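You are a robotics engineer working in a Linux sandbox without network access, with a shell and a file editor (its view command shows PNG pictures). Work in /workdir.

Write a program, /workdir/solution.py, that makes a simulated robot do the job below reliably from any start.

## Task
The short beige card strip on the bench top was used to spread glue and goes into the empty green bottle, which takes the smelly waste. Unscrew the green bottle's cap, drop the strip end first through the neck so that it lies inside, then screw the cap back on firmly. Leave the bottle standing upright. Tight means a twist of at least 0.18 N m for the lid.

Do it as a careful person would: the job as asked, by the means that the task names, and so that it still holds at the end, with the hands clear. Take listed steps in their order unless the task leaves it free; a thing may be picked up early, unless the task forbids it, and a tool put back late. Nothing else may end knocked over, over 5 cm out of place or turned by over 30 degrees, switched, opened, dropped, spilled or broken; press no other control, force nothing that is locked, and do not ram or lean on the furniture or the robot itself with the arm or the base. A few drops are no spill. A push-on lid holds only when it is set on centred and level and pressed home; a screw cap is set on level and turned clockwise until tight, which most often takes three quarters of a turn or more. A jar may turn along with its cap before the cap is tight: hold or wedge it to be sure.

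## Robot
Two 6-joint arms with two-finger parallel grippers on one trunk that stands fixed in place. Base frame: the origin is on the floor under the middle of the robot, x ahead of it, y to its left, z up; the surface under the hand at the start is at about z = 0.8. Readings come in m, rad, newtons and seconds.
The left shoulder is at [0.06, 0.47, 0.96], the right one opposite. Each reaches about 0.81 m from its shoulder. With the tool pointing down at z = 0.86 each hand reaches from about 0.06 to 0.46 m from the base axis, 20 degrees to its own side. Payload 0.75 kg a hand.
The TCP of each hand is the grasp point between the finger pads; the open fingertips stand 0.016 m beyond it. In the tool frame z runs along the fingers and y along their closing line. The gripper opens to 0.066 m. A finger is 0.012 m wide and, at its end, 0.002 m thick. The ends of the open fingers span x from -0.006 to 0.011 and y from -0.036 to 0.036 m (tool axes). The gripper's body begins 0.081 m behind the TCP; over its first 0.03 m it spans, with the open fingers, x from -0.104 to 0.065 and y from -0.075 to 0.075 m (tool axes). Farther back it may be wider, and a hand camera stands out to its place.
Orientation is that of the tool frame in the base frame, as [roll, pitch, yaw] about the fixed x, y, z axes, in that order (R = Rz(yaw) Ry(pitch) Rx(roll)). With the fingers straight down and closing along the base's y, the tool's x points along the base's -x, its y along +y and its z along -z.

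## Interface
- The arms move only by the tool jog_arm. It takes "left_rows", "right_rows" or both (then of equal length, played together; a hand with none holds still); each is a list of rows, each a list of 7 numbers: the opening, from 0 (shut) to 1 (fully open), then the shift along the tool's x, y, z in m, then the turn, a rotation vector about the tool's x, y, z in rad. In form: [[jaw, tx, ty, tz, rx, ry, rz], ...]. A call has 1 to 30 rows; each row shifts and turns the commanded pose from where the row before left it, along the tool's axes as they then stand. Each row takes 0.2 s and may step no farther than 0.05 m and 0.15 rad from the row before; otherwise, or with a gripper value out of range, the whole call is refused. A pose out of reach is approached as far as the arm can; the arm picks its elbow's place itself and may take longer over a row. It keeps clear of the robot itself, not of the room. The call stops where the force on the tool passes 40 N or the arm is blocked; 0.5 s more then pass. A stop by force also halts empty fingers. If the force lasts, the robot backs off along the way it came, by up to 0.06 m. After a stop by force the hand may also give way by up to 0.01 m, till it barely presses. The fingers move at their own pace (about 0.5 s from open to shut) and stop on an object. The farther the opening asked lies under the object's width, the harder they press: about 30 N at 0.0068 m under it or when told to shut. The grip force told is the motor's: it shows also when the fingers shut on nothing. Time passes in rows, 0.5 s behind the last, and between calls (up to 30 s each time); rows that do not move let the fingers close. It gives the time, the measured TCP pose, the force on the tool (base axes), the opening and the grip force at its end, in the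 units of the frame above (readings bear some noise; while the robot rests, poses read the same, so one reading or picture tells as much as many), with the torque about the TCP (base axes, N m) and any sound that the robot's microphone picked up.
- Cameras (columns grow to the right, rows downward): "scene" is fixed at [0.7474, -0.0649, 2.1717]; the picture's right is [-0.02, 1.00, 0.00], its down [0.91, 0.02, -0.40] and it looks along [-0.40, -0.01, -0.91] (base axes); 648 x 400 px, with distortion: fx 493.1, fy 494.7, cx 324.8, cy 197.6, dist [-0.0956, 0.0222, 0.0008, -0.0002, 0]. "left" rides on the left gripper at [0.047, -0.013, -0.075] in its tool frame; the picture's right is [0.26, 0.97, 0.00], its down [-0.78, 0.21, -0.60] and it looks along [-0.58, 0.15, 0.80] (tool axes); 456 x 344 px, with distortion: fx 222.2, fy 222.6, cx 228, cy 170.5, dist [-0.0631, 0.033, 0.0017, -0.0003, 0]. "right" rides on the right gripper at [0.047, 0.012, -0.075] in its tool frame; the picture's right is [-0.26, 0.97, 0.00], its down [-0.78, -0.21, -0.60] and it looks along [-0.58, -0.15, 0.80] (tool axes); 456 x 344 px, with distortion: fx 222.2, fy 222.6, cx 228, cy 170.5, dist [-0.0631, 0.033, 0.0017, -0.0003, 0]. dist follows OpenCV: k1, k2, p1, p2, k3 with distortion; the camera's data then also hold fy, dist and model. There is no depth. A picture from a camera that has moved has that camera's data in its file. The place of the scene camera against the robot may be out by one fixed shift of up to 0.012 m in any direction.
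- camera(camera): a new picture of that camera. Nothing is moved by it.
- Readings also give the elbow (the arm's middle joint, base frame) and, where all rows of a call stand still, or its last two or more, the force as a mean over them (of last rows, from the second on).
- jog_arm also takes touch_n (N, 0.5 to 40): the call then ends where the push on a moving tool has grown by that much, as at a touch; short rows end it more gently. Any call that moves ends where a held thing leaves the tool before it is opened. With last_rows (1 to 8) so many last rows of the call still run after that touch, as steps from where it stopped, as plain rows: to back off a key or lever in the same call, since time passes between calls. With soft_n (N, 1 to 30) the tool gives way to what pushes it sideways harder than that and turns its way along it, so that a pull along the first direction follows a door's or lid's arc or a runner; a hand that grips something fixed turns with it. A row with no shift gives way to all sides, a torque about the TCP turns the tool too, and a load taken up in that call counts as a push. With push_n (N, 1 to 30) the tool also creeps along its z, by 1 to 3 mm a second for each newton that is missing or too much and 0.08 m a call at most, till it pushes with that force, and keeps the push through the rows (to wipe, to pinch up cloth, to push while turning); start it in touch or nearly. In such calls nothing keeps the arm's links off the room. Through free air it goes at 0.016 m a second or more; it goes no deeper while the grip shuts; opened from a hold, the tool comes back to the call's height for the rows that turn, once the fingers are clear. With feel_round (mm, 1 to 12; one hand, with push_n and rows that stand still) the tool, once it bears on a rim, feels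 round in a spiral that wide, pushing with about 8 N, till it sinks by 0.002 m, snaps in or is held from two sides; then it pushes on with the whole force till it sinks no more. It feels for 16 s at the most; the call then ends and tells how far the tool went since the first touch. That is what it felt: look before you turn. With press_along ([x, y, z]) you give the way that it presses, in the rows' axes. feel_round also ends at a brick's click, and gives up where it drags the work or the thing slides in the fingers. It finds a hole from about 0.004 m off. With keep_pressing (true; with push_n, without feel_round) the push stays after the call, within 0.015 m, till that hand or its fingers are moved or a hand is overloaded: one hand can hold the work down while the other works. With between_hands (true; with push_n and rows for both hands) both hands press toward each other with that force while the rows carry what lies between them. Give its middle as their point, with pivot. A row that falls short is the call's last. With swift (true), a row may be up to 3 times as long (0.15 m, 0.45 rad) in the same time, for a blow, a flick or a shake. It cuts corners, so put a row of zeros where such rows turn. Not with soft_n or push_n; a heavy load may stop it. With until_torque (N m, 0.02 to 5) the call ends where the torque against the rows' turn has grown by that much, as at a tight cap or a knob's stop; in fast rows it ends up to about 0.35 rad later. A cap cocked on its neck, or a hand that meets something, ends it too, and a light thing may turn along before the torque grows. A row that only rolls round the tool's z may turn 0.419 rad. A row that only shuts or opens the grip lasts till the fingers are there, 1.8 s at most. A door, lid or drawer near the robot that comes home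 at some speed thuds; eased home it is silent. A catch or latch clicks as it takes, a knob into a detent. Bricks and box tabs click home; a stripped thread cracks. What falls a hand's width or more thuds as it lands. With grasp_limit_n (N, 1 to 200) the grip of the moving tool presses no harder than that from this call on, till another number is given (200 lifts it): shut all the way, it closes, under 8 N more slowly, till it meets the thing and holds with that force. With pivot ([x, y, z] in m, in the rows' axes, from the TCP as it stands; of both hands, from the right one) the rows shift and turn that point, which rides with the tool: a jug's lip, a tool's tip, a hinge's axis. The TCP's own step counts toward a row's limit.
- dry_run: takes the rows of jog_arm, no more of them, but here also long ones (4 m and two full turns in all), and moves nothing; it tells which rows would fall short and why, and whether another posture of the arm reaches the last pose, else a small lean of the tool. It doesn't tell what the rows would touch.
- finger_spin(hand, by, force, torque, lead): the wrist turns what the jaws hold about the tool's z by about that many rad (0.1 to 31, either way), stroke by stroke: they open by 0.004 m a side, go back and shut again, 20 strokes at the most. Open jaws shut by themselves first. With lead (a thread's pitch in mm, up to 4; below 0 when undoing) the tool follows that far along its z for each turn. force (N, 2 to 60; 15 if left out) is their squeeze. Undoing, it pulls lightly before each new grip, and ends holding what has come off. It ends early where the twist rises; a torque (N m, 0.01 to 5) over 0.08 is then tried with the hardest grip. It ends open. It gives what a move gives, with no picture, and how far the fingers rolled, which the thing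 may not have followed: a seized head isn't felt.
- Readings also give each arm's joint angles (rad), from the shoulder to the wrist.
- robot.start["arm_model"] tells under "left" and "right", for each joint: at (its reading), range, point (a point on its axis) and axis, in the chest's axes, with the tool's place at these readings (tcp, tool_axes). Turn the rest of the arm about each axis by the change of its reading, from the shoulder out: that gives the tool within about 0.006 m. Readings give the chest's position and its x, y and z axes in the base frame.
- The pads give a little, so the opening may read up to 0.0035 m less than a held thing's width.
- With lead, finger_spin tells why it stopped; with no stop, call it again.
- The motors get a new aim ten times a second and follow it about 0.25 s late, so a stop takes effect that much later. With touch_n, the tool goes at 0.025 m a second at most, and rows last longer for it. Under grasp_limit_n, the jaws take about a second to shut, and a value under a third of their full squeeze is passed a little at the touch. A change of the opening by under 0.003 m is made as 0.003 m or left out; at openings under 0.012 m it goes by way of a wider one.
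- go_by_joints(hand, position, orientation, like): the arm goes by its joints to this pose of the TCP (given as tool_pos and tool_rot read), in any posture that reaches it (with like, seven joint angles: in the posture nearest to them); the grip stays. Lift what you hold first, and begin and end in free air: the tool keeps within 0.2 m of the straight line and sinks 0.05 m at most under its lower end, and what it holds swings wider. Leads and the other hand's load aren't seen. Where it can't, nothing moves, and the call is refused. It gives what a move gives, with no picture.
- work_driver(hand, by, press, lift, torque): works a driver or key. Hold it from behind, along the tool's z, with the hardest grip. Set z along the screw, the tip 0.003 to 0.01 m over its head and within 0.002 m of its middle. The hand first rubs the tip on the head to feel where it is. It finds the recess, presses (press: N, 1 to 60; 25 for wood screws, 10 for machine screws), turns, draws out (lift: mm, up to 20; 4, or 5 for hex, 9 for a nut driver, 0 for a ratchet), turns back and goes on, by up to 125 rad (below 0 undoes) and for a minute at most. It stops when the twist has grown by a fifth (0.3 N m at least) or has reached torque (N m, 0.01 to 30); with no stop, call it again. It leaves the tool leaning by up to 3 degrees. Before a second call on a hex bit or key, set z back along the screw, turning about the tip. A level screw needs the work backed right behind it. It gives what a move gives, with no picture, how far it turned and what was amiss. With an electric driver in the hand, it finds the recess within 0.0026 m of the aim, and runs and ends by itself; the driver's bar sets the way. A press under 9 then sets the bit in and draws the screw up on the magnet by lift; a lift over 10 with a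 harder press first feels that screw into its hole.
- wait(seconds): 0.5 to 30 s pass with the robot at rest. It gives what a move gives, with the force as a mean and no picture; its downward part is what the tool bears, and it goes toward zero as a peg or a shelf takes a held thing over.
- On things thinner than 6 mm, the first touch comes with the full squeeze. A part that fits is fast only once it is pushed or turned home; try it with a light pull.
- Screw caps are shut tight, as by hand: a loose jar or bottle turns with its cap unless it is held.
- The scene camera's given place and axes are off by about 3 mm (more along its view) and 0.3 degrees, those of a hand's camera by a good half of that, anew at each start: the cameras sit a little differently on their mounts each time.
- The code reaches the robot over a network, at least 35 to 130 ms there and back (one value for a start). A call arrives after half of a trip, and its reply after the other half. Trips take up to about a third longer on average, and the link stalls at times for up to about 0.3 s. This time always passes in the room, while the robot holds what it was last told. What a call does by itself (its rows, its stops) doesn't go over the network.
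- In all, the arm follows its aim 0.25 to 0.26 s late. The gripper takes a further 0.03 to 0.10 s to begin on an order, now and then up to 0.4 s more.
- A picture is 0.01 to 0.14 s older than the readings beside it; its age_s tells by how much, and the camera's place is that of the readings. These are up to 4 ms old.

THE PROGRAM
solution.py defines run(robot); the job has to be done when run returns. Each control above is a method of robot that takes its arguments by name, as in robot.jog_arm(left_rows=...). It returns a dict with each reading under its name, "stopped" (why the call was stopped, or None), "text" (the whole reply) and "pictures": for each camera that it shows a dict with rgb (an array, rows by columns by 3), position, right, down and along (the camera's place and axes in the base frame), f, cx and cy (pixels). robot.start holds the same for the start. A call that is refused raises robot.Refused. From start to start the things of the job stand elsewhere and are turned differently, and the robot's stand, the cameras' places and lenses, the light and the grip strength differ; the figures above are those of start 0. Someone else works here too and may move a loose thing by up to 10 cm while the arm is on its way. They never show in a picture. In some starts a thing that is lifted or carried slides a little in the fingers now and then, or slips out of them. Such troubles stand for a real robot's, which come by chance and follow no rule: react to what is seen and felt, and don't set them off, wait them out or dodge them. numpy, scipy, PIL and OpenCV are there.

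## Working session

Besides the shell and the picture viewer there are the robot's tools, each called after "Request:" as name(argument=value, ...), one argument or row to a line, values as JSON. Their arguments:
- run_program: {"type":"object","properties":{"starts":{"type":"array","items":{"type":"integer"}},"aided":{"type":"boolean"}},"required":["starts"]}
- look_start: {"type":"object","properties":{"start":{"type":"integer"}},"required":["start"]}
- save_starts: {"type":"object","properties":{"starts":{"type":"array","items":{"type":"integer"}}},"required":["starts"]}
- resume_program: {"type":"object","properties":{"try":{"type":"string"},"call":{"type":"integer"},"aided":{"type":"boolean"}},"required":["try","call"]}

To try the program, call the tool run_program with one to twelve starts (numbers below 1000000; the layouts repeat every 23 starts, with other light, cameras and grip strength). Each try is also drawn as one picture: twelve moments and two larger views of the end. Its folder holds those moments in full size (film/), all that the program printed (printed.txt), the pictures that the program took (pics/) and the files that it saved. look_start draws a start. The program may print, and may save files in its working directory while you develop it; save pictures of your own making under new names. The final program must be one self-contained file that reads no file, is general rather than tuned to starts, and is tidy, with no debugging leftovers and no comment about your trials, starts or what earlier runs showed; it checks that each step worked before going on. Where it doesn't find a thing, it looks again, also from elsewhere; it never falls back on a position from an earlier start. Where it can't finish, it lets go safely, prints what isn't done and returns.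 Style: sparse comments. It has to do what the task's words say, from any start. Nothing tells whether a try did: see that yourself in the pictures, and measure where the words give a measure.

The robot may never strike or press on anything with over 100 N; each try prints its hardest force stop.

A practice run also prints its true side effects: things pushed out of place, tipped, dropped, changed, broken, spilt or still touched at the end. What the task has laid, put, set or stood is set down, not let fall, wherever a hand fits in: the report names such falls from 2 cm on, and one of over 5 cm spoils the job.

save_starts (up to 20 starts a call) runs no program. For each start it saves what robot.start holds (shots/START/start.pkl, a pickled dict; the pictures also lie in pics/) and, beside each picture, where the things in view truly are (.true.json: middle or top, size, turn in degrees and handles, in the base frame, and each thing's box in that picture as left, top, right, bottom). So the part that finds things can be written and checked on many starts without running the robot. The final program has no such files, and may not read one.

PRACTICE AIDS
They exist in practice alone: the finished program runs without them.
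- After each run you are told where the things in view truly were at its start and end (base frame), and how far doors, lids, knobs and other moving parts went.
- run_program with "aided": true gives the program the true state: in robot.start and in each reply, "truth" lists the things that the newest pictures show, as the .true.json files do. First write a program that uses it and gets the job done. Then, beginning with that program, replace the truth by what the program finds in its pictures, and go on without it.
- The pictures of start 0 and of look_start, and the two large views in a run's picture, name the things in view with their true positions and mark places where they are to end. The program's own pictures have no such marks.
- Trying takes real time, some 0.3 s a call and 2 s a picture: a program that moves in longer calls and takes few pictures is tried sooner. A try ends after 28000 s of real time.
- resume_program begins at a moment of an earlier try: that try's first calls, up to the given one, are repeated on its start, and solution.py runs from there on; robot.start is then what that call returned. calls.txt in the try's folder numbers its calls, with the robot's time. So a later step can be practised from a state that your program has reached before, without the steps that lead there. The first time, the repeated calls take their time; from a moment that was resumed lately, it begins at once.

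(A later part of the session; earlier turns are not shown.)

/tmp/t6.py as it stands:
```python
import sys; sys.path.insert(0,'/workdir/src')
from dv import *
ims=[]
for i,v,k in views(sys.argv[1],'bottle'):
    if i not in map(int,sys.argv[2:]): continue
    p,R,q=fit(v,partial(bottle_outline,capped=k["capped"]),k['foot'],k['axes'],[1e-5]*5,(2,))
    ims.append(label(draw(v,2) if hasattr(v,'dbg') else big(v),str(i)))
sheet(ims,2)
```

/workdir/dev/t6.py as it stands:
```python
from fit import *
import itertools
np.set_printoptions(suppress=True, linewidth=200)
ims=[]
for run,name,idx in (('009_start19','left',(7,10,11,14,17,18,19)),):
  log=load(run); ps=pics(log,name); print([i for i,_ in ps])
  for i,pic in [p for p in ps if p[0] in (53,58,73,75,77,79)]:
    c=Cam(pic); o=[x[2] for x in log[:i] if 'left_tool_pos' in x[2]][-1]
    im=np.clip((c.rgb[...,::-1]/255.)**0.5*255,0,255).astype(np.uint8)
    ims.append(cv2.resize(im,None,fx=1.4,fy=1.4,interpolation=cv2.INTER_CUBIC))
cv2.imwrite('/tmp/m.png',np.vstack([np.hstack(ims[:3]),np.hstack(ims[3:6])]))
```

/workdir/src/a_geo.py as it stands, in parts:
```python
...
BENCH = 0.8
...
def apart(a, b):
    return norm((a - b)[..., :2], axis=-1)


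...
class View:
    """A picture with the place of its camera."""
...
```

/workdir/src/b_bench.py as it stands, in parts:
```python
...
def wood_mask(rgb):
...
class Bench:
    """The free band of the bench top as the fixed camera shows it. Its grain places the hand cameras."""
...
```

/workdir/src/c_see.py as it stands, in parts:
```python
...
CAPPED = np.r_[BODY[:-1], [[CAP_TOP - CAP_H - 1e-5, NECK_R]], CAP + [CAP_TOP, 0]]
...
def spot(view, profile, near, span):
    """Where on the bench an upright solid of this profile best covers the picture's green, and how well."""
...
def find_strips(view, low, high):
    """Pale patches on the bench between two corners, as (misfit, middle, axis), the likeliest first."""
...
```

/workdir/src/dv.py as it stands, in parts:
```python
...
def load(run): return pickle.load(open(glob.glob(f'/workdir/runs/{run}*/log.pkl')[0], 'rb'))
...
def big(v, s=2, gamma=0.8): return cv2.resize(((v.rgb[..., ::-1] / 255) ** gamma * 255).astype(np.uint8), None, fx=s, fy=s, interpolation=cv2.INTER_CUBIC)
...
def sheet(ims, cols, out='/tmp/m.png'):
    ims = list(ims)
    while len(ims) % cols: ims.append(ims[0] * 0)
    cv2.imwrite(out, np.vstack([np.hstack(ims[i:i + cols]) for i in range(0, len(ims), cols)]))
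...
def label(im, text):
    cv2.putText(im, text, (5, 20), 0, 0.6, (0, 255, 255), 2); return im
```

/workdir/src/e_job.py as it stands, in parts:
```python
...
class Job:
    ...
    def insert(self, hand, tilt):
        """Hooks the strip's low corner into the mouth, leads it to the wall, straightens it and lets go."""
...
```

```bash
cd /workdir; python3 /tmp/t6.py 019_start20 96 98 100 102 105 128 >/dev/null; grep -h -i "torque" runs/*/out.txt | grep -i "stop" | cut -c1-260 | sort | uniq | head
```

```text
l twist t137 [0.42   0.0921 1.0056] -2.54 F [3.3, -2.1, 3.8] [-0.03, -0.1, -0.41] gap 0.0313 stopped in row 6 (left hand): the torque grew by the amount asked; the commanded pose is now the measured one []
stopped in row 6 (left hand): the torque grew by the amount asked; the commanded pose is now the measured one
```

View /tmp/m.png

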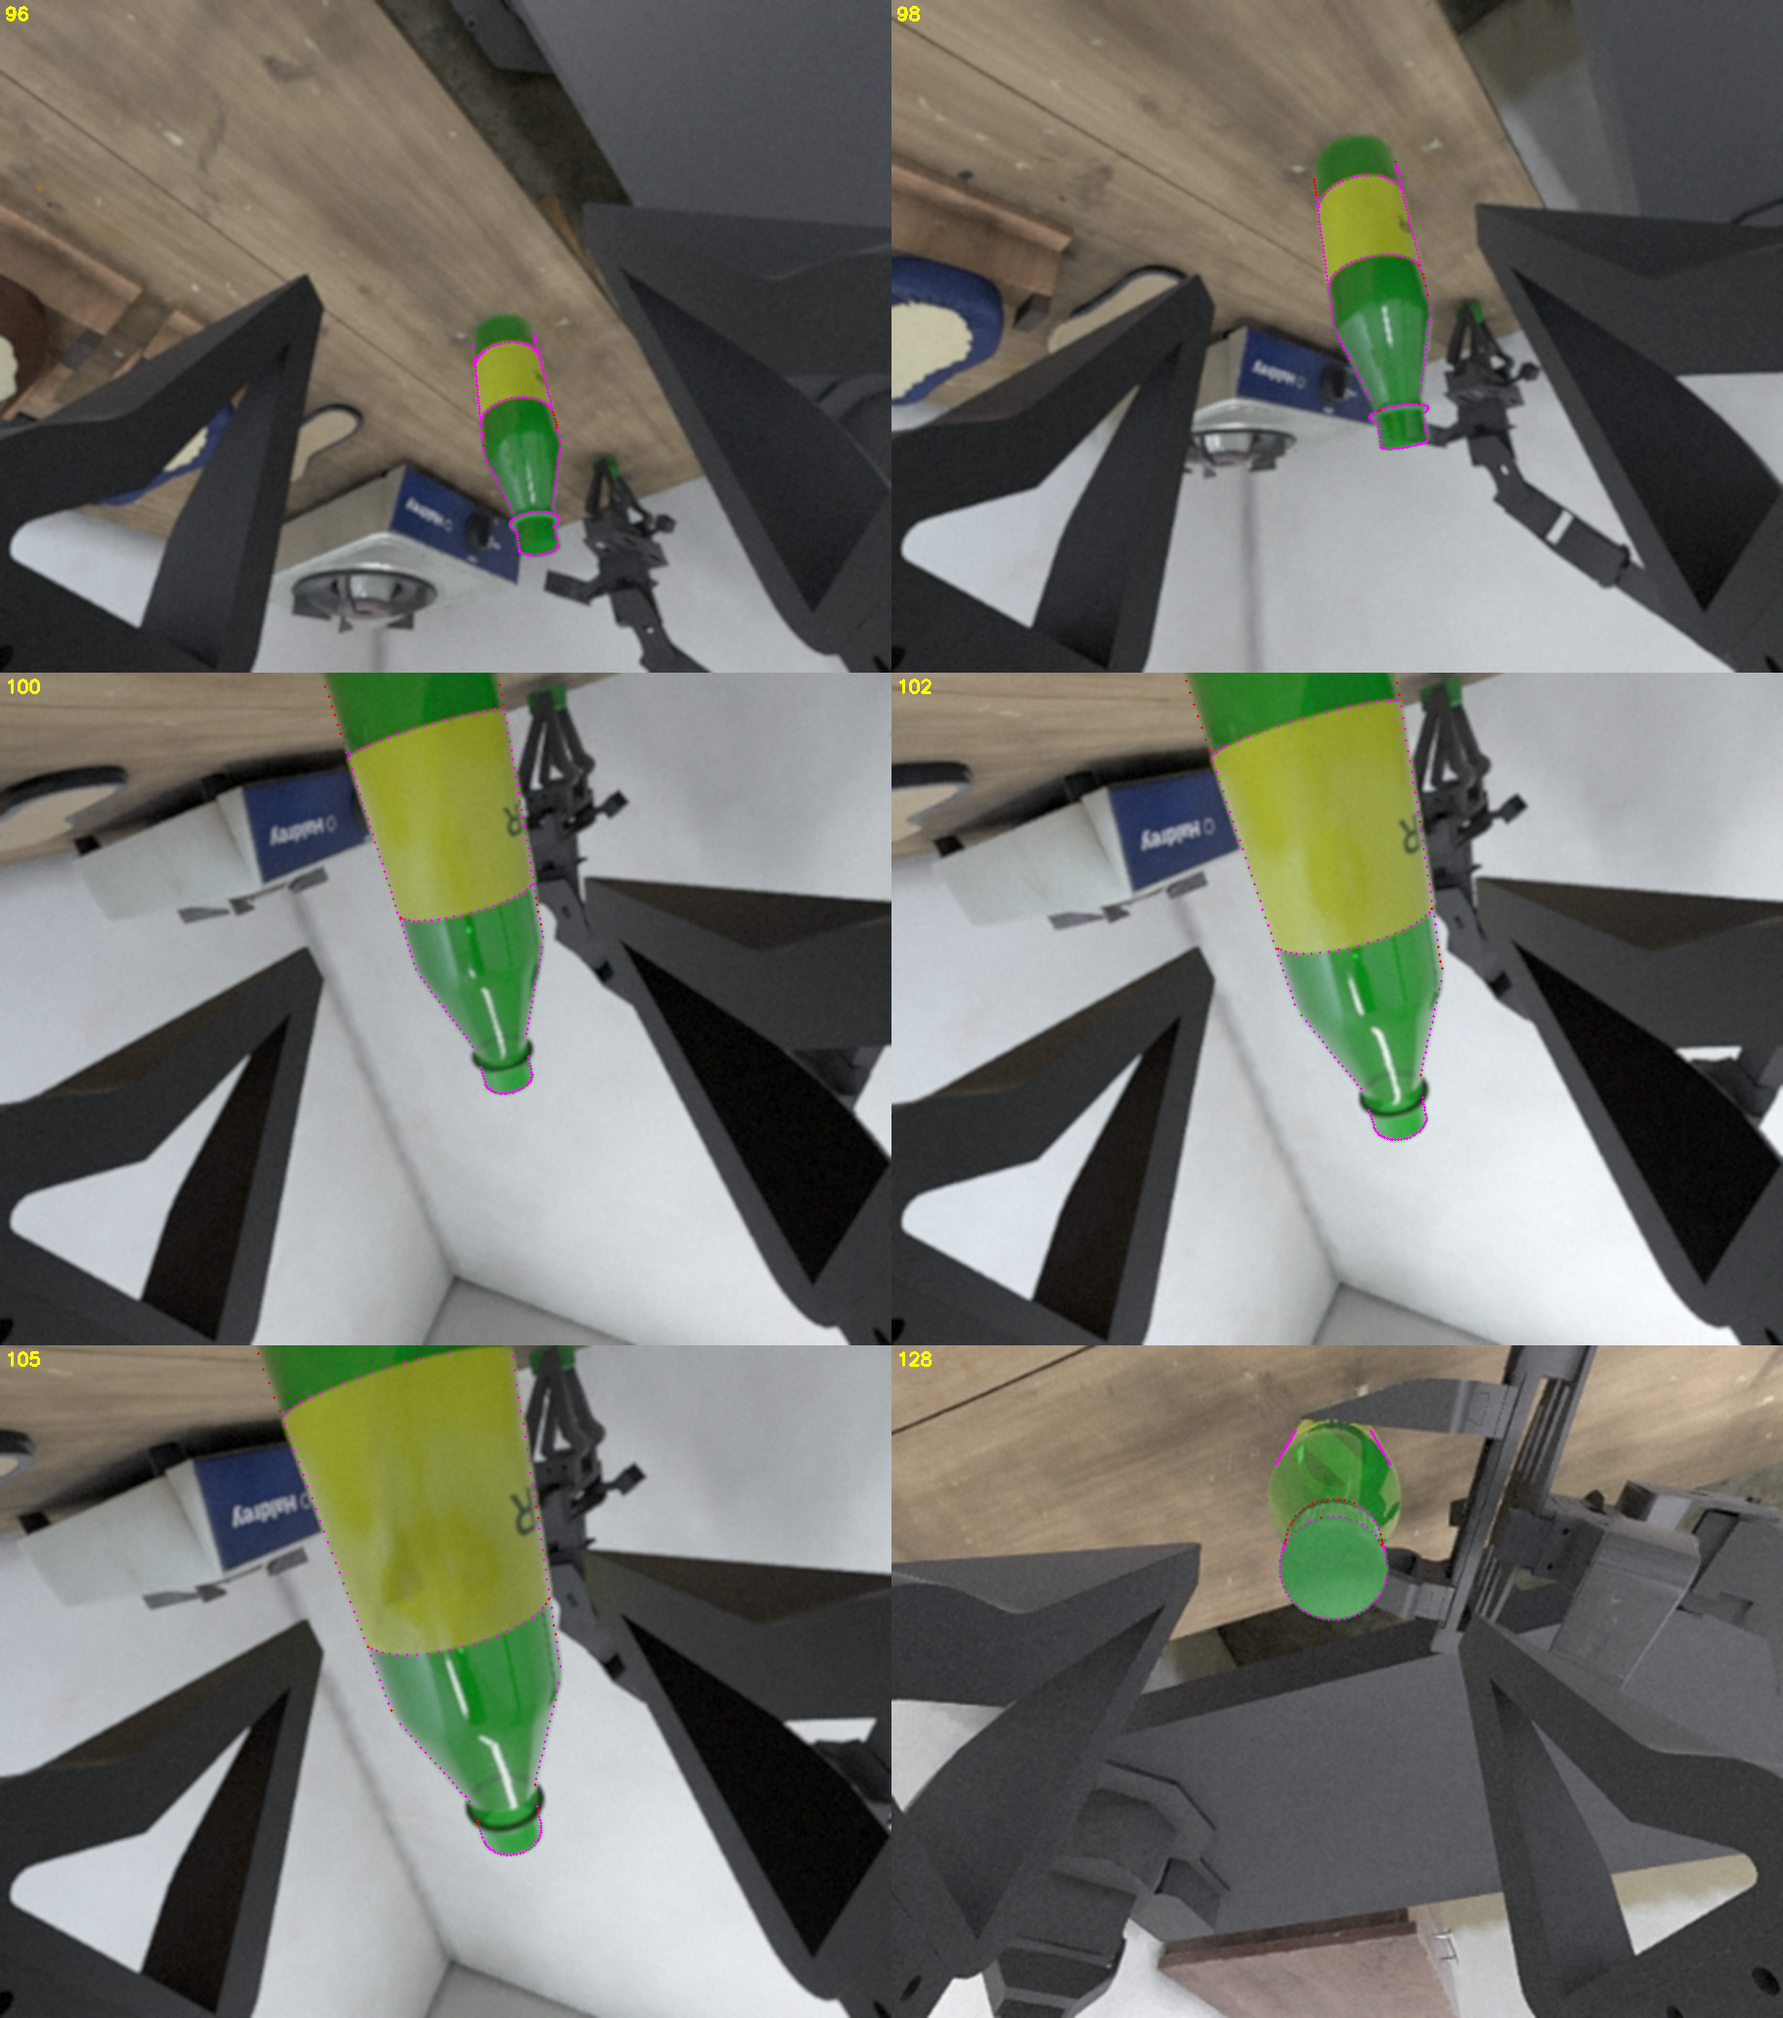

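```bash
cd /workdir; cat > /tmp/t8.py <<'E'
import sys,time; sys.path.insert(0,'/workdir/src')
from dv import *
ims=[]
for i in range(23):
    s=pickle.load(open(f'/workdir/shots/{i}/start.pkl','rb')); v=View(s['pictures']['scene']); B=Bench(v)
    T={t['name']:t for t in json.load(open(f'/workdir/shots/{i}/pics/000_scene.true.json'))['things']}
    k=np.abs(B.points[:,0,0]-(B.front+B.back)/2+0.02).argmin(); ys=B.points[k,B.mask[k],1]
    print(i,T['thinner bottle']['centre'],T['card strip']['centre'],T['card strip']['yaw'],round(B.front,3),round(B.back,3),ys.min().round(2),ys.max().round(2))
    if i<12:
        im=cv2.cvtColor((np.exp(B.image)-5).clip(0,255).astype(np.uint8),cv2.COLOR_GRAY2BGR); im[B.mask,2]=200; ims.append(label(im,str(i)))
sheet(ims,3)
E
python3 /tmp/t8.py; grep -h "^lift" runs/*/out.txt | sort | uniq
```

```text
0 [0.35, 0.147, 0.901] [0.423, 0.043, 0.801] 174.0 0.184 0.468 -0.6 0.56
1 [0.467, 0.112, 0.901] [0.48, -0.053, 0.801] 123.0 0.23 0.514 -0.32 0.56
2 [0.389, 0.198, 0.901] [0.425, 0.103, 0.801] 63.0 0.244 0.528 -0.23 0.56
3 [0.312, 0.097, 0.901] [0.301, 0.003, 0.801] -118.0 0.232 0.536 -0.6 0.54
4 [0.25, 0.159, 0.901] [0.381, 0.07, 0.801] -86.0 0.194 0.494 -0.6 0.48
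5 [0.388, 0.281, 0.901] [0.359, 0.108, 0.801] 101.0 0.25 0.554 -0.12 0.55
6 [0.302, 0.038, 0.901] [0.447, -0.084, 0.801] -80.0 0.254 0.49 -0.6 0.54
7 [0.363, 0.266, 0.901] [0.411, -0.094, 0.801] -109.0 0.232 0.418 -0.28 0.44
8 [0.353, 0.153, 0.901] [0.47, 0.105, 0.801] 108.0 0.238 0.542 -0.18 0.55
9 [0.403, 0.086, 0.901] [0.401, 0.004, 0.801] 164.0 0.242 0.544 -0.6 0.5
10 [0.361, 0.089, 0.901] [0.406, -0.13, 0.801] -106.0 0.194 0.472 -0.6 0.55
11 [0.479, 0.224, 0.901] [0.432, -0.058, 0.801] 158.0 0.23 0.522 -0.32 0.55
12 [0.416, 0.278, 0.901] [0.345, -0.037, 0.801] 88.0 0.23 0.538 -0.59 0.54
13 [0.464, 0.296, 0.901] [0.472, -0.073, 0.801] -43.0 0.246 0.532 -0.6 0.56
14 [0.464, 0.057, 0.901] [0.453, -0.122, 0.801] -49.0 0.242 0.512 -0.6 0.56
15 [0.348, 0.21, 0.901] [0.461, -0.115, 0.801] -105.0 0.236 0.534 -0.6 0.56
16 [0.441, 0.25, 0.901] [0.366, -0.08, 0.801] -92.0 0.236 0.523 -0.6 0.56
17 [0.402, 0.26, 0.901] [0.436, 0.084, 0.801] 111.0 0.24 0.534 -0.6 0.55
18 [0.39, 0.116, 0.901] [0.492, -0.026, 0.801] -97.0 0.242 0.552 -0.6 0.33
19 [0.421, 0.093, 0.901] [0.378, -0.14, 0.801] 89.0 0.228 0.534 -0.6 0.54
20 [0.471, 0.146, 0.901] [0.502, -0.016, 0.801] -27.0 0.242 0.536 -0.3 0.44
21 [0.453, 0.206, 0.901] [0.459, 0.11, 0.801] 124.0 0.234 0.508 -0.26 0.56
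22 [0.468, 0.12, 0.901] [0.37, 0.045, 0.801] 90.0 0.24 0.536 -0.25 0.37
lift [ 0.00022552 -0.00064034  0.02191226] [0.00002511 0.00007246 0.00010133] 0.0309
lift [ 0.00113943 -0.00045157  0.02047402] [ 0.00031168 -0.00019198 -0.0000819 ] 0.0312
lift [-0.0002316  -0.00065396  0.02045093] [-0.00000202 -0.00010383 -0.00000905] 0.031
lift [0.00032831 0.00064645 0.01958727] [-0.00009693  0.00009438  0.0000022 ] 0.0312
lift [0.0007137  0.00007645 0.02079843] [ 0.00003709 -0.00002091 -0.00000424] 0.0309
lift [0.00124284 0.00086935 0.01894516] [ 0.00000237 -0.00009847 -0.00009861] 0.031
```

View /tmp/m.png

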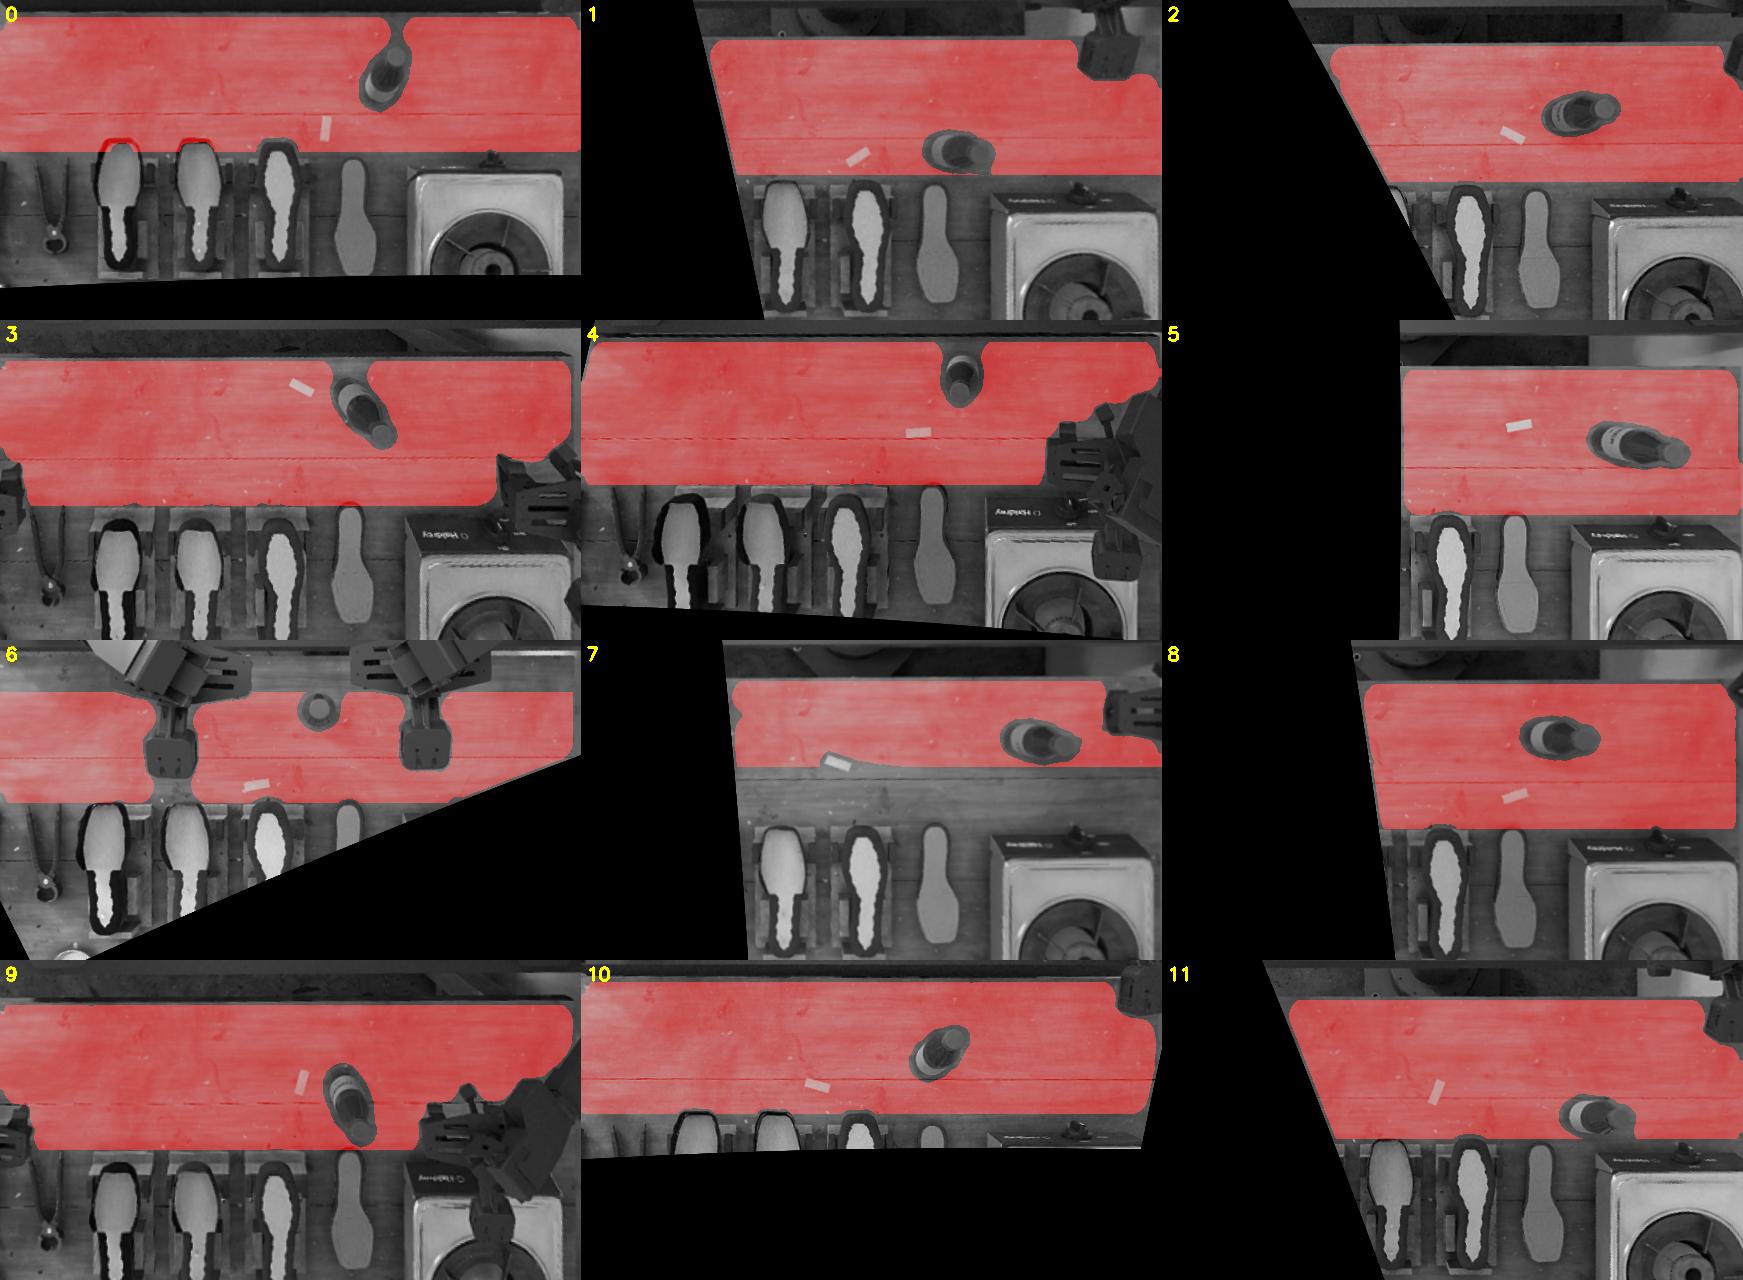

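Request:
save_starts(
  starts=[40,41,42,43,44,45,46,47,48,49,50,51,52,53,54,55,56,57,58,59],
)

```text
shots/40: start.pkl, pics/000_scene.true.json, pics/000_right.true.json, pics/000_left.true.json
shots/41: start.pkl, pics/000_scene.true.json, pics/000_right.true.json, pics/000_left.true.json
shots/42: start.pkl, pics/000_scene.true.json, pics/000_right.true.json, pics/000_left.true.json
shots/43: start.pkl, pics/000_scene.true.json, pics/000_right.true.json, pics/000_left.true.json
shots/44: start.pkl, pics/000_scene.true.json, pics/000_right.true.json, pics/000_left.true.json
shots/45: start.pkl, pics/000_scene.true.json, pics/000_right.true.json, pics/000_left.true.json
shots/46: start.pkl, pics/000_scene.true.json, pics/000_right.true.json, pics/000_left.true.json
shots/47: start.pkl, pics/000_scene.true.json, pics/000_right.true.json, pics/000_left.true.json
shots/48: start.pkl, pics/000_scene.true.json, pics/000_right.true.json, pics/000_left.true.json
shots/49: start.pkl, pics/000_scene.true.json, pics/000_right.true.json, pics/000_left.true.json
shots/50: start.pkl, pics/000_scene.true.json, pics/000_right.true.json, pics/000_left.true.json
shots/51: start.pkl, pics/000_scene.true.json, pics/000_right.true.json, pics/000_left.true.json
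shots/52: start.pkl, pics/000_scene.true.json, pics/000_right.true.json, pics/000_left.true.json
shots/53: start.pkl, pics/000_scene.true.json, pics/000_right.true.json, pics/000_left.true.json
shots/54: start.pkl, pics/000_scene.true.json, pics/000_right.true.json, pics/000_left.true.json
shots/55: start.pkl, pics/000_scene.true.json, pics/000_right.true.json, pics/000_left.true.json
shots/56: start.pkl, pics/000_scene.true.json, pics/000_right.true.json, pics/000_left.true.json
shots/57: start.pkl, pics/000_scene.true.json, pics/000_right.true.json, pics/000_left.true.json
shots/58: start.pkl, pics/000_scene.true.json, pics/000_right.true.json, pics/000_left.true.json
shots/59: start.pkl, pics/000_scene.true.json, pics/000_right.true.json, pics/000_left.true.json
```

Request:
save_starts(
  starts=[60,61,62,63,64,65,66,67,68,69,70,71,72,73,74,75,76,77,78,79],
)

```text
shots/60: start.pkl, pics/000_scene.true.json, pics/000_right.true.json, pics/000_left.true.json
shots/61: start.pkl, pics/000_scene.true.json, pics/000_right.true.json, pics/000_left.true.json
shots/62: start.pkl, pics/000_scene.true.json, pics/000_right.true.json, pics/000_left.true.json
shots/63: start.pkl, pics/000_scene.true.json, pics/000_right.true.json, pics/000_left.true.json
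shots/64: start.pkl, pics/000_scene.true.json, pics/000_right.true.json, pics/000_left.true.json
shots/65: start.pkl, pics/000_scene.true.json, pics/000_right.true.json, pics/000_left.true.json
shots/66: start.pkl, pics/000_scene.true.json, pics/000_right.true.json, pics/000_left.true.json
shots/67: start.pkl, pics/000_scene.true.json, pics/000_right.true.json, pics/000_left.true.json
shots/68: start.pkl, pics/000_scene.true.json, pics/000_right.true.json, pics/000_left.true.json
shots/69: start.pkl, pics/000_scene.true.json, pics/000_right.true.json, pics/000_left.true.json
shots/70: start.pkl, pics/000_scene.true.json, pics/000_right.true.json, pics/000_left.true.json
shots/71: start.pkl, pics/000_scene.true.json, pics/000_right.true.json, pics/000_left.true.json
shots/72: start.pkl, pics/000_scene.true.json, pics/000_right.true.json, pics/000_left.true.json
shots/73: start.pkl, pics/000_scene.true.json, pics/000_right.true.json, pics/000_left.true.json
shots/74: start.pkl, pics/000_scene.true.json, pics/000_right.true.json, pics/000_left.true.json
shots/75: start.pkl, pics/000_scene.true.json, pics/000_right.true.json, pics/000_left.true.json
shots/76: start.pkl, pics/000_scene.true.json, pics/000_right.true.json, pics/000_left.true.json
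shots/77: start.pkl, pics/000_scene.true.json, pics/000_right.true.json, pics/000_left.true.json
shots/78: start.pkl, pics/000_scene.true.json, pics/000_right.true.json, pics/000_left.true.json
shots/79: start.pkl, pics/000_scene.true.json, pics/000_right.true.json, pics/000_left.true.json
```

Request:
save_starts(
  starts=[80,81,82,83,84,85,86,87,88,89,90,91,92,93,94,95,96,97,98,99],
)

```text
shots/80: start.pkl, pics/000_scene.true.json, pics/000_right.true.json, pics/000_left.true.json
shots/81: start.pkl, pics/000_scene.true.json, pics/000_right.true.json, pics/000_left.true.json
shots/82: start.pkl, pics/000_scene.true.json, pics/000_right.true.json, pics/000_left.true.json
shots/83: start.pkl, pics/000_scene.true.json, pics/000_right.true.json, pics/000_left.true.json
shots/84: start.pkl, pics/000_scene.true.json, pics/000_right.true.json, pics/000_left.true.json
shots/85: start.pkl, pics/000_scene.true.json, pics/000_right.true.json, pics/000_left.true.json
shots/86: start.pkl, pics/000_scene.true.json, pics/000_right.true.json, pics/000_left.true.json
shots/87: start.pkl, pics/000_scene.true.json, pics/000_right.true.json, pics/000_left.true.json
shots/88: start.pkl, pics/000_scene.true.json, pics/000_right.true.json, pics/000_left.true.json
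shots/89: start.pkl, pics/000_scene.true.json, pics/000_right.true.json, pics/000_left.true.json
shots/90: start.pkl, pics/000_scene.true.json, pics/000_right.true.json, pics/000_left.true.json
shots/91: start.pkl, pics/000_scene.true.json, pics/000_right.true.json, pics/000_left.true.json
shots/92: start.pkl, pics/000_scene.true.json, pics/000_right.true.json, pics/000_left.true.json
shots/93: start.pkl, pics/000_scene.true.json, pics/000_right.true.json, pics/000_left.true.json
shots/94: start.pkl, pics/000_scene.true.json, pics/000_right.true.json, pics/000_left.true.json
shots/95: start.pkl, pics/000_scene.true.json, pics/000_right.true.json, pics/000_left.true.json
shots/96: start.pkl, pics/000_scene.true.json, pics/000_right.true.json, pics/000_left.true.json
shots/97: start.pkl, pics/000_scene.true.json, pics/000_right.true.json, pics/000_left.true.json
shots/98: start.pkl, pics/000_scene.true.json, pics/000_right.true.json, pics/000_left.true.json
shots/99: start.pkl, pics/000_scene.true.json, pics/000_right.true.json, pics/000_left.true.json
```

```bash
cd /workdir; cat > /tmp/t9.py <<'E'
import sys,time,os; sys.path.insert(0,'/workdir/src')
from dv import *
ims=[]
N=len(os.listdir('/workdir/shots'))
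for i in sorted(map(int,os.listdir('/workdir/shots'))):
    s=pickle.load(open(f'/workdir/shots/{i}/start.pkl','rb')); v=View(s['pictures']['scene'])
    T={t['name']:t for t in json.load(open(f'/workdir/shots/{i}/pics/000_scene.true.json'))['things']}
    try: B=Bench(v)
    except Setback as e: print(i,'BENCH',e); continue
    toe=[t['centre'][0]-0.118 for n,t in T.items() if n.startswith('shoe')]
    foot,cover=spot(v,CAPPED,np.array([0.4,0.1,BENCH]),0.4)
    f=find_strips(v,(B.front-0.01,-0.5),(B.back+0.06,0.55))
    eb=apart(foot,np.array(T['thinner bottle']['centre'])) if 'thinner bottle' in T else -1
    es=apart(f[0][1],np.array(T['card strip']['centre'])) if f and 'card strip' in T else -1
    bad=abs(B.back-toe[0])>0.025 or abs(B.back-B.front-0.29)>0.03 or cover<0.8 or not 0<=eb<0.02 or not 0<=es<0.02 or f[0][0]>4 or (len(f)>1 and f[1][0]<10)
    if bad:
        print(i,i%23,round(B.front,3),round(B.back,3),round(toe[0],3),'bottle',round(cover,2),round(eb,3),'strip',round(es,3),[round(x[0],1) for x in f[:2]])
        im=big(v,1,1); w=wood_mask(v.rgb); im2=im.copy(); im2[w,2]=255; ims+= [label(cv2.resize(im,(648,400)),str(i)),cv2.resize(im2,(648,400))]
sheet(ims[:16],4)
E
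python3 /tmp/t9.py
```

```text
Traceback (most recent call last):
  File "/tmp/t9.py", line 15, in <module>
    bad=abs(B.back-toe[0])>0.025 or abs(B.back-B.front-0.29)>0.03 or cover<0.8 or not 0<=eb<0.02 or not 0<=es<0.02 or f[0][0]>4 or (len(f)>1 and f[1][0]<10)
                   ~~~^^^
IndexError: list index out of range
```

View /tmp/m.png

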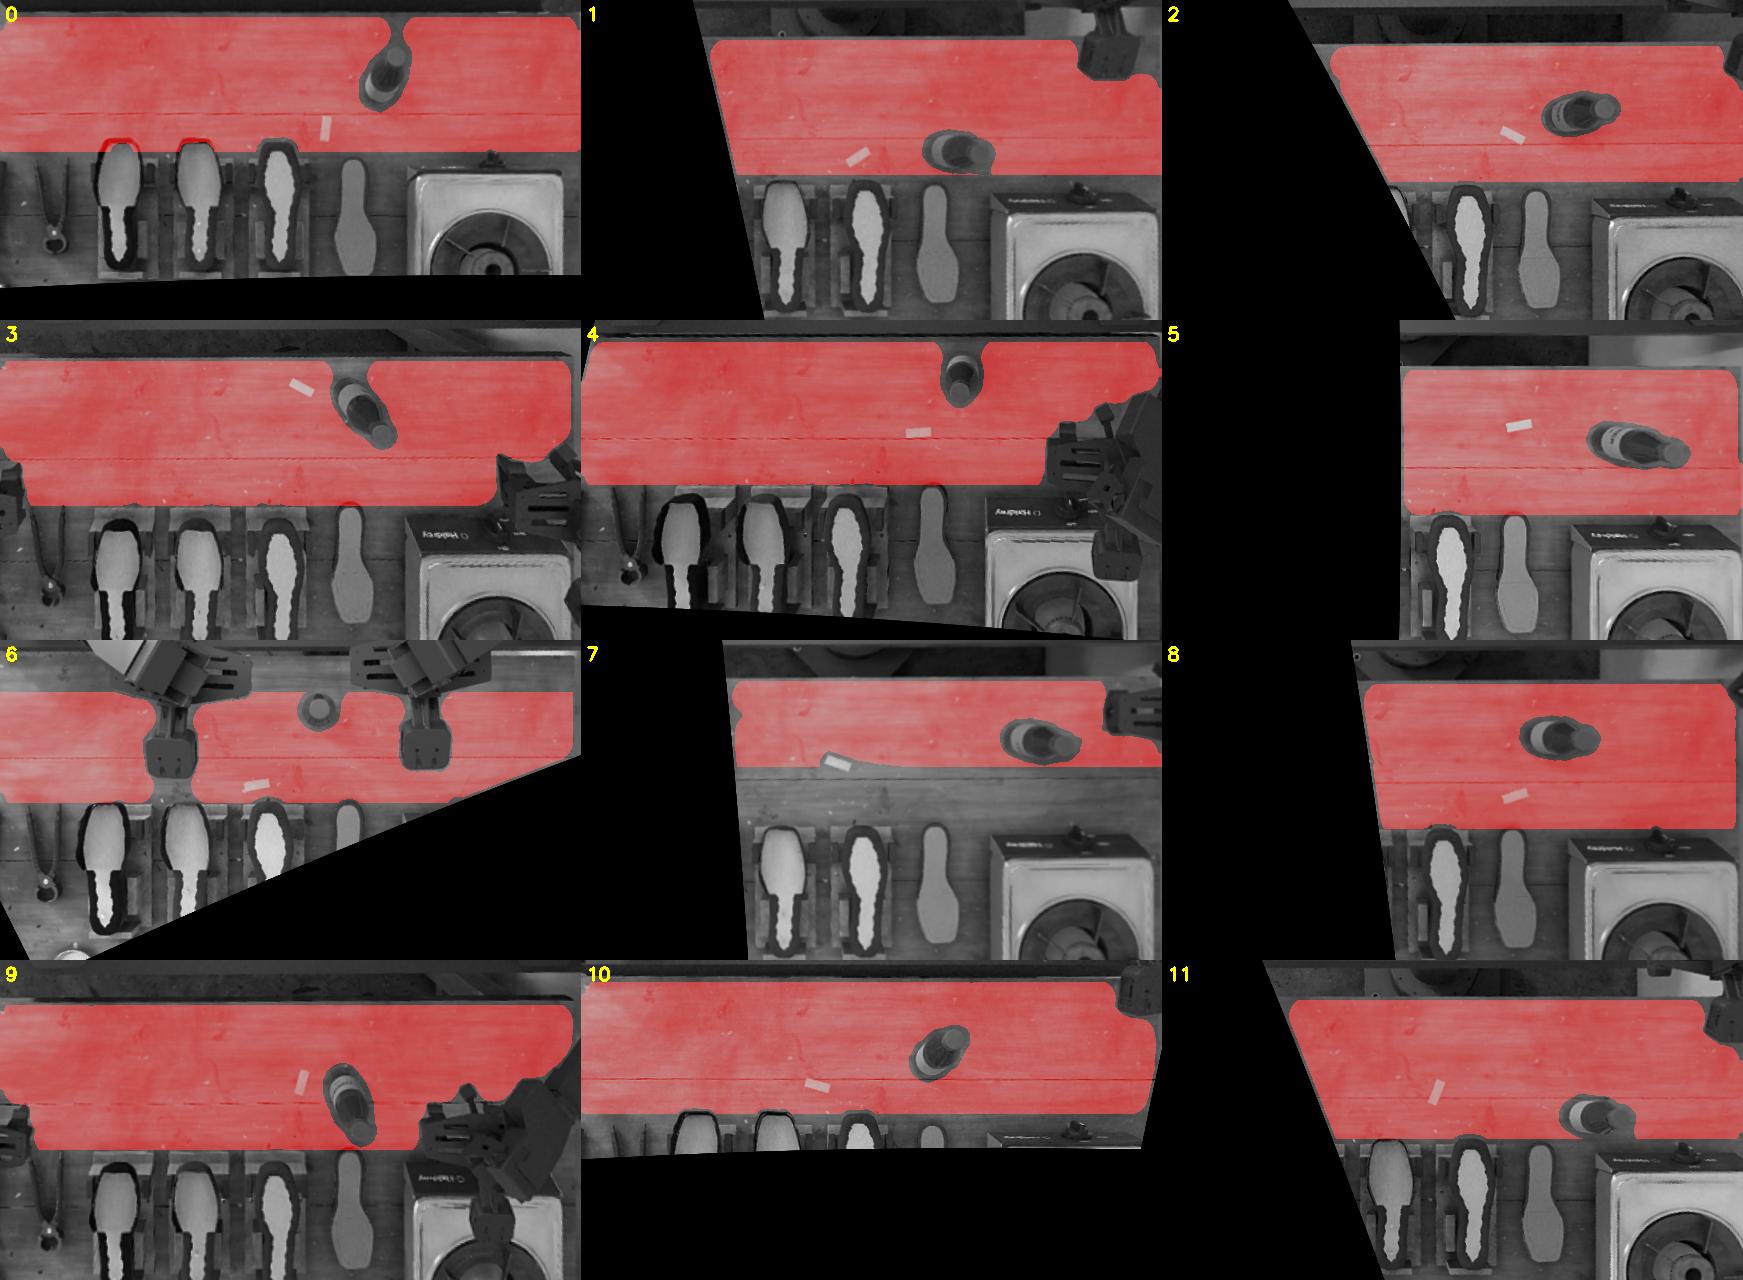

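```bash
cd /workdir; sed -i "s/toe=\[t\['centre'\]\[0\]-0.118 for n,t in T.items() if n.startswith('shoe')\]/toe=[t['centre'][0]-0.118 for n,t in T.items() if n.startswith('shoe')]+[B.back]/" /tmp/t9.py; time python3 /tmp/t9.py
```

```text
2 2 0.244 0.528 0.528 bottle 1.0 0.005 strip 0.006 [np.float64(0.0), np.float64(4.7)]
3 3 0.232 0.536 0.536 bottle 1.0 0.004 strip 0.007 [np.float64(0.0), np.float64(8.2)]
4 4 0.194 0.494 0.472 bottle 1.0 0.015 strip 0.005 [np.float64(0.0), np.float64(3.2)]
6 6 0.254 0.49 0.49 bottle 0.99 0.016 strip 0.006 [np.float64(0.4), np.float64(72.8)]
7 7 0.232 0.418 0.418 bottle 1.0 0.017 strip 0.009 [np.float64(1.2)]
8 8 0.238 0.542 0.542 bottle 1.0 0.009 strip 0.0 [np.float64(0.1), np.float64(9.4)]
9 9 0.242 0.544 0.544 bottle 1.0 0.011 strip 0.003 [np.float64(0.0), np.float64(4.4)]
14 14 0.242 0.512 0.512 bottle 1.0 0.018 strip 0.012 [np.float64(0.0), np.float64(3.9)]
19 19 0.228 0.534 0.534 bottle 1.0 0.004 strip 0.008 [np.float64(0.0), np.float64(8.8)]
21 21 0.234 0.508 0.508 bottle 1.0 0.02 strip 0.011 [np.float64(0.0), np.float64(31.1)]
23 0 0.19 0.5 0.472 bottle 1.0 0.009 strip 0.011 [np.float64(0.1), np.float64(11.0)]
27 4 0.188 0.49 0.472 bottle 1.0 0.01 strip 0.003 [np.float64(0.0), np.float64(8.3)]
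29 6 0.194 0.498 0.472 bottle 1.0 0.015 strip 0.009 [np.float64(0.1), np.float64(21.2)]
30 7 0.234 0.566 0.566 bottle 1.0 0.016 strip 0.007 [np.float64(0.0), np.float64(16.0)]
33 10 0.194 0.5 0.472 bottle 1.0 0.008 strip 0.004 [np.float64(0.0), np.float64(18.2)]
38 15 0.238 0.536 0.536 bottle 1.0 0.02 strip 0.01 [np.float64(0.0), np.float64(1231.8)]
43 20 0.24 0.5 0.5 bottle 1.0 0.004 strip 0.004 [np.float64(0.0), np.float64(4.2)]
44 21 0.228 0.49 0.49 bottle 1.0 0.015 strip 0.011 [np.float64(0.0), np.float64(9.2)]
46 0 0.186 0.468 0.472 bottle 0.99 0.02 strip 0.009 [np.float64(0.0), np.float64(4.5)]
50 4 0.19 0.502 0.472 bottle 1.0 0.017 strip 0.011 [np.float64(0.0), np.float64(25.9)]
51 5 0.238 0.548 0.548 bottle 1.0 0.025 strip 0.012 [np.float64(0.1), np.float64(60.0)]
52 6 0.182 0.484 0.472 bottle 1.0 0.003 strip 0.009 [np.float64(0.0), np.float64(8.5)]
53 7 0.24 0.546 0.546 bottle 1.0 0.02 strip 0.014 [np.float64(3.5), np.float64(25.9)]
54 8 0.242 0.55 0.55 bottle 0.99 0.021 strip 0.012 [np.float64(0.0), np.float64(22.3)]
58 12 0.238 0.548 0.548 bottle 1.0 0.02 strip 0.011 [np.float64(0.1), np.float64(13.0)]
64 18 0.242 0.534 0.534 bottle 1.0 0.008 strip 0.006 [np.float64(0.0), np.float64(6.4)]
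66 20 0.234 0.519 0.519 bottle 1.0 0.018 strip 0.006 [np.float64(0.0), np.float64(8.8)]
68 22 0.246 0.491 0.491 bottle 1.0 0.006 strip 0.007 [np.float64(0.0), np.float64(4.3)]
70 1 0.232 0.465 0.465 bottle 1.0 0.006 strip 0.007 [np.float64(0.0)]
71 2 0.23 0.542 0.542 bottle 1.0 0.01 strip 0.008 [np.float64(0.0), np.float64(7.5)]
73 4 0.198 0.502 0.472 bottle 1.0 0.013 strip 0.009 [np.float64(0.0), np.float64(13.2)]
75 6 0.194 0.498 0.472 bottle 1.0 0.014 strip 0.004 [np.float64(0.1), np.float64(30.4)]
81 12 0.236 0.546 0.546 bottle 1.0 0.007 strip 0.002 [np.float64(0.0), np.float64(6.0)]
87 18 0.234 0.54 0.54 bottle 1.0 0.012 strip 0.009 [np.float64(0.0), np.float64(3.8)]
92 0 0.192 0.492 0.472 bottle 1.0 0.009 strip 0.001 [np.float64(0.0), np.float64(5.8)]
94 2 0.24 0.552 0.552 bottle 1.0 0.019 strip 0.01 [np.float64(0.1), np.float64(2.4)]
98 6 0.184 0.488 0.472 bottle 0.99 0.012 strip 0.009 [np.float64(0.2), np.float64(9.5)]
real	0m49.447s
user	0m35.881s
sys	0m15.496s
```

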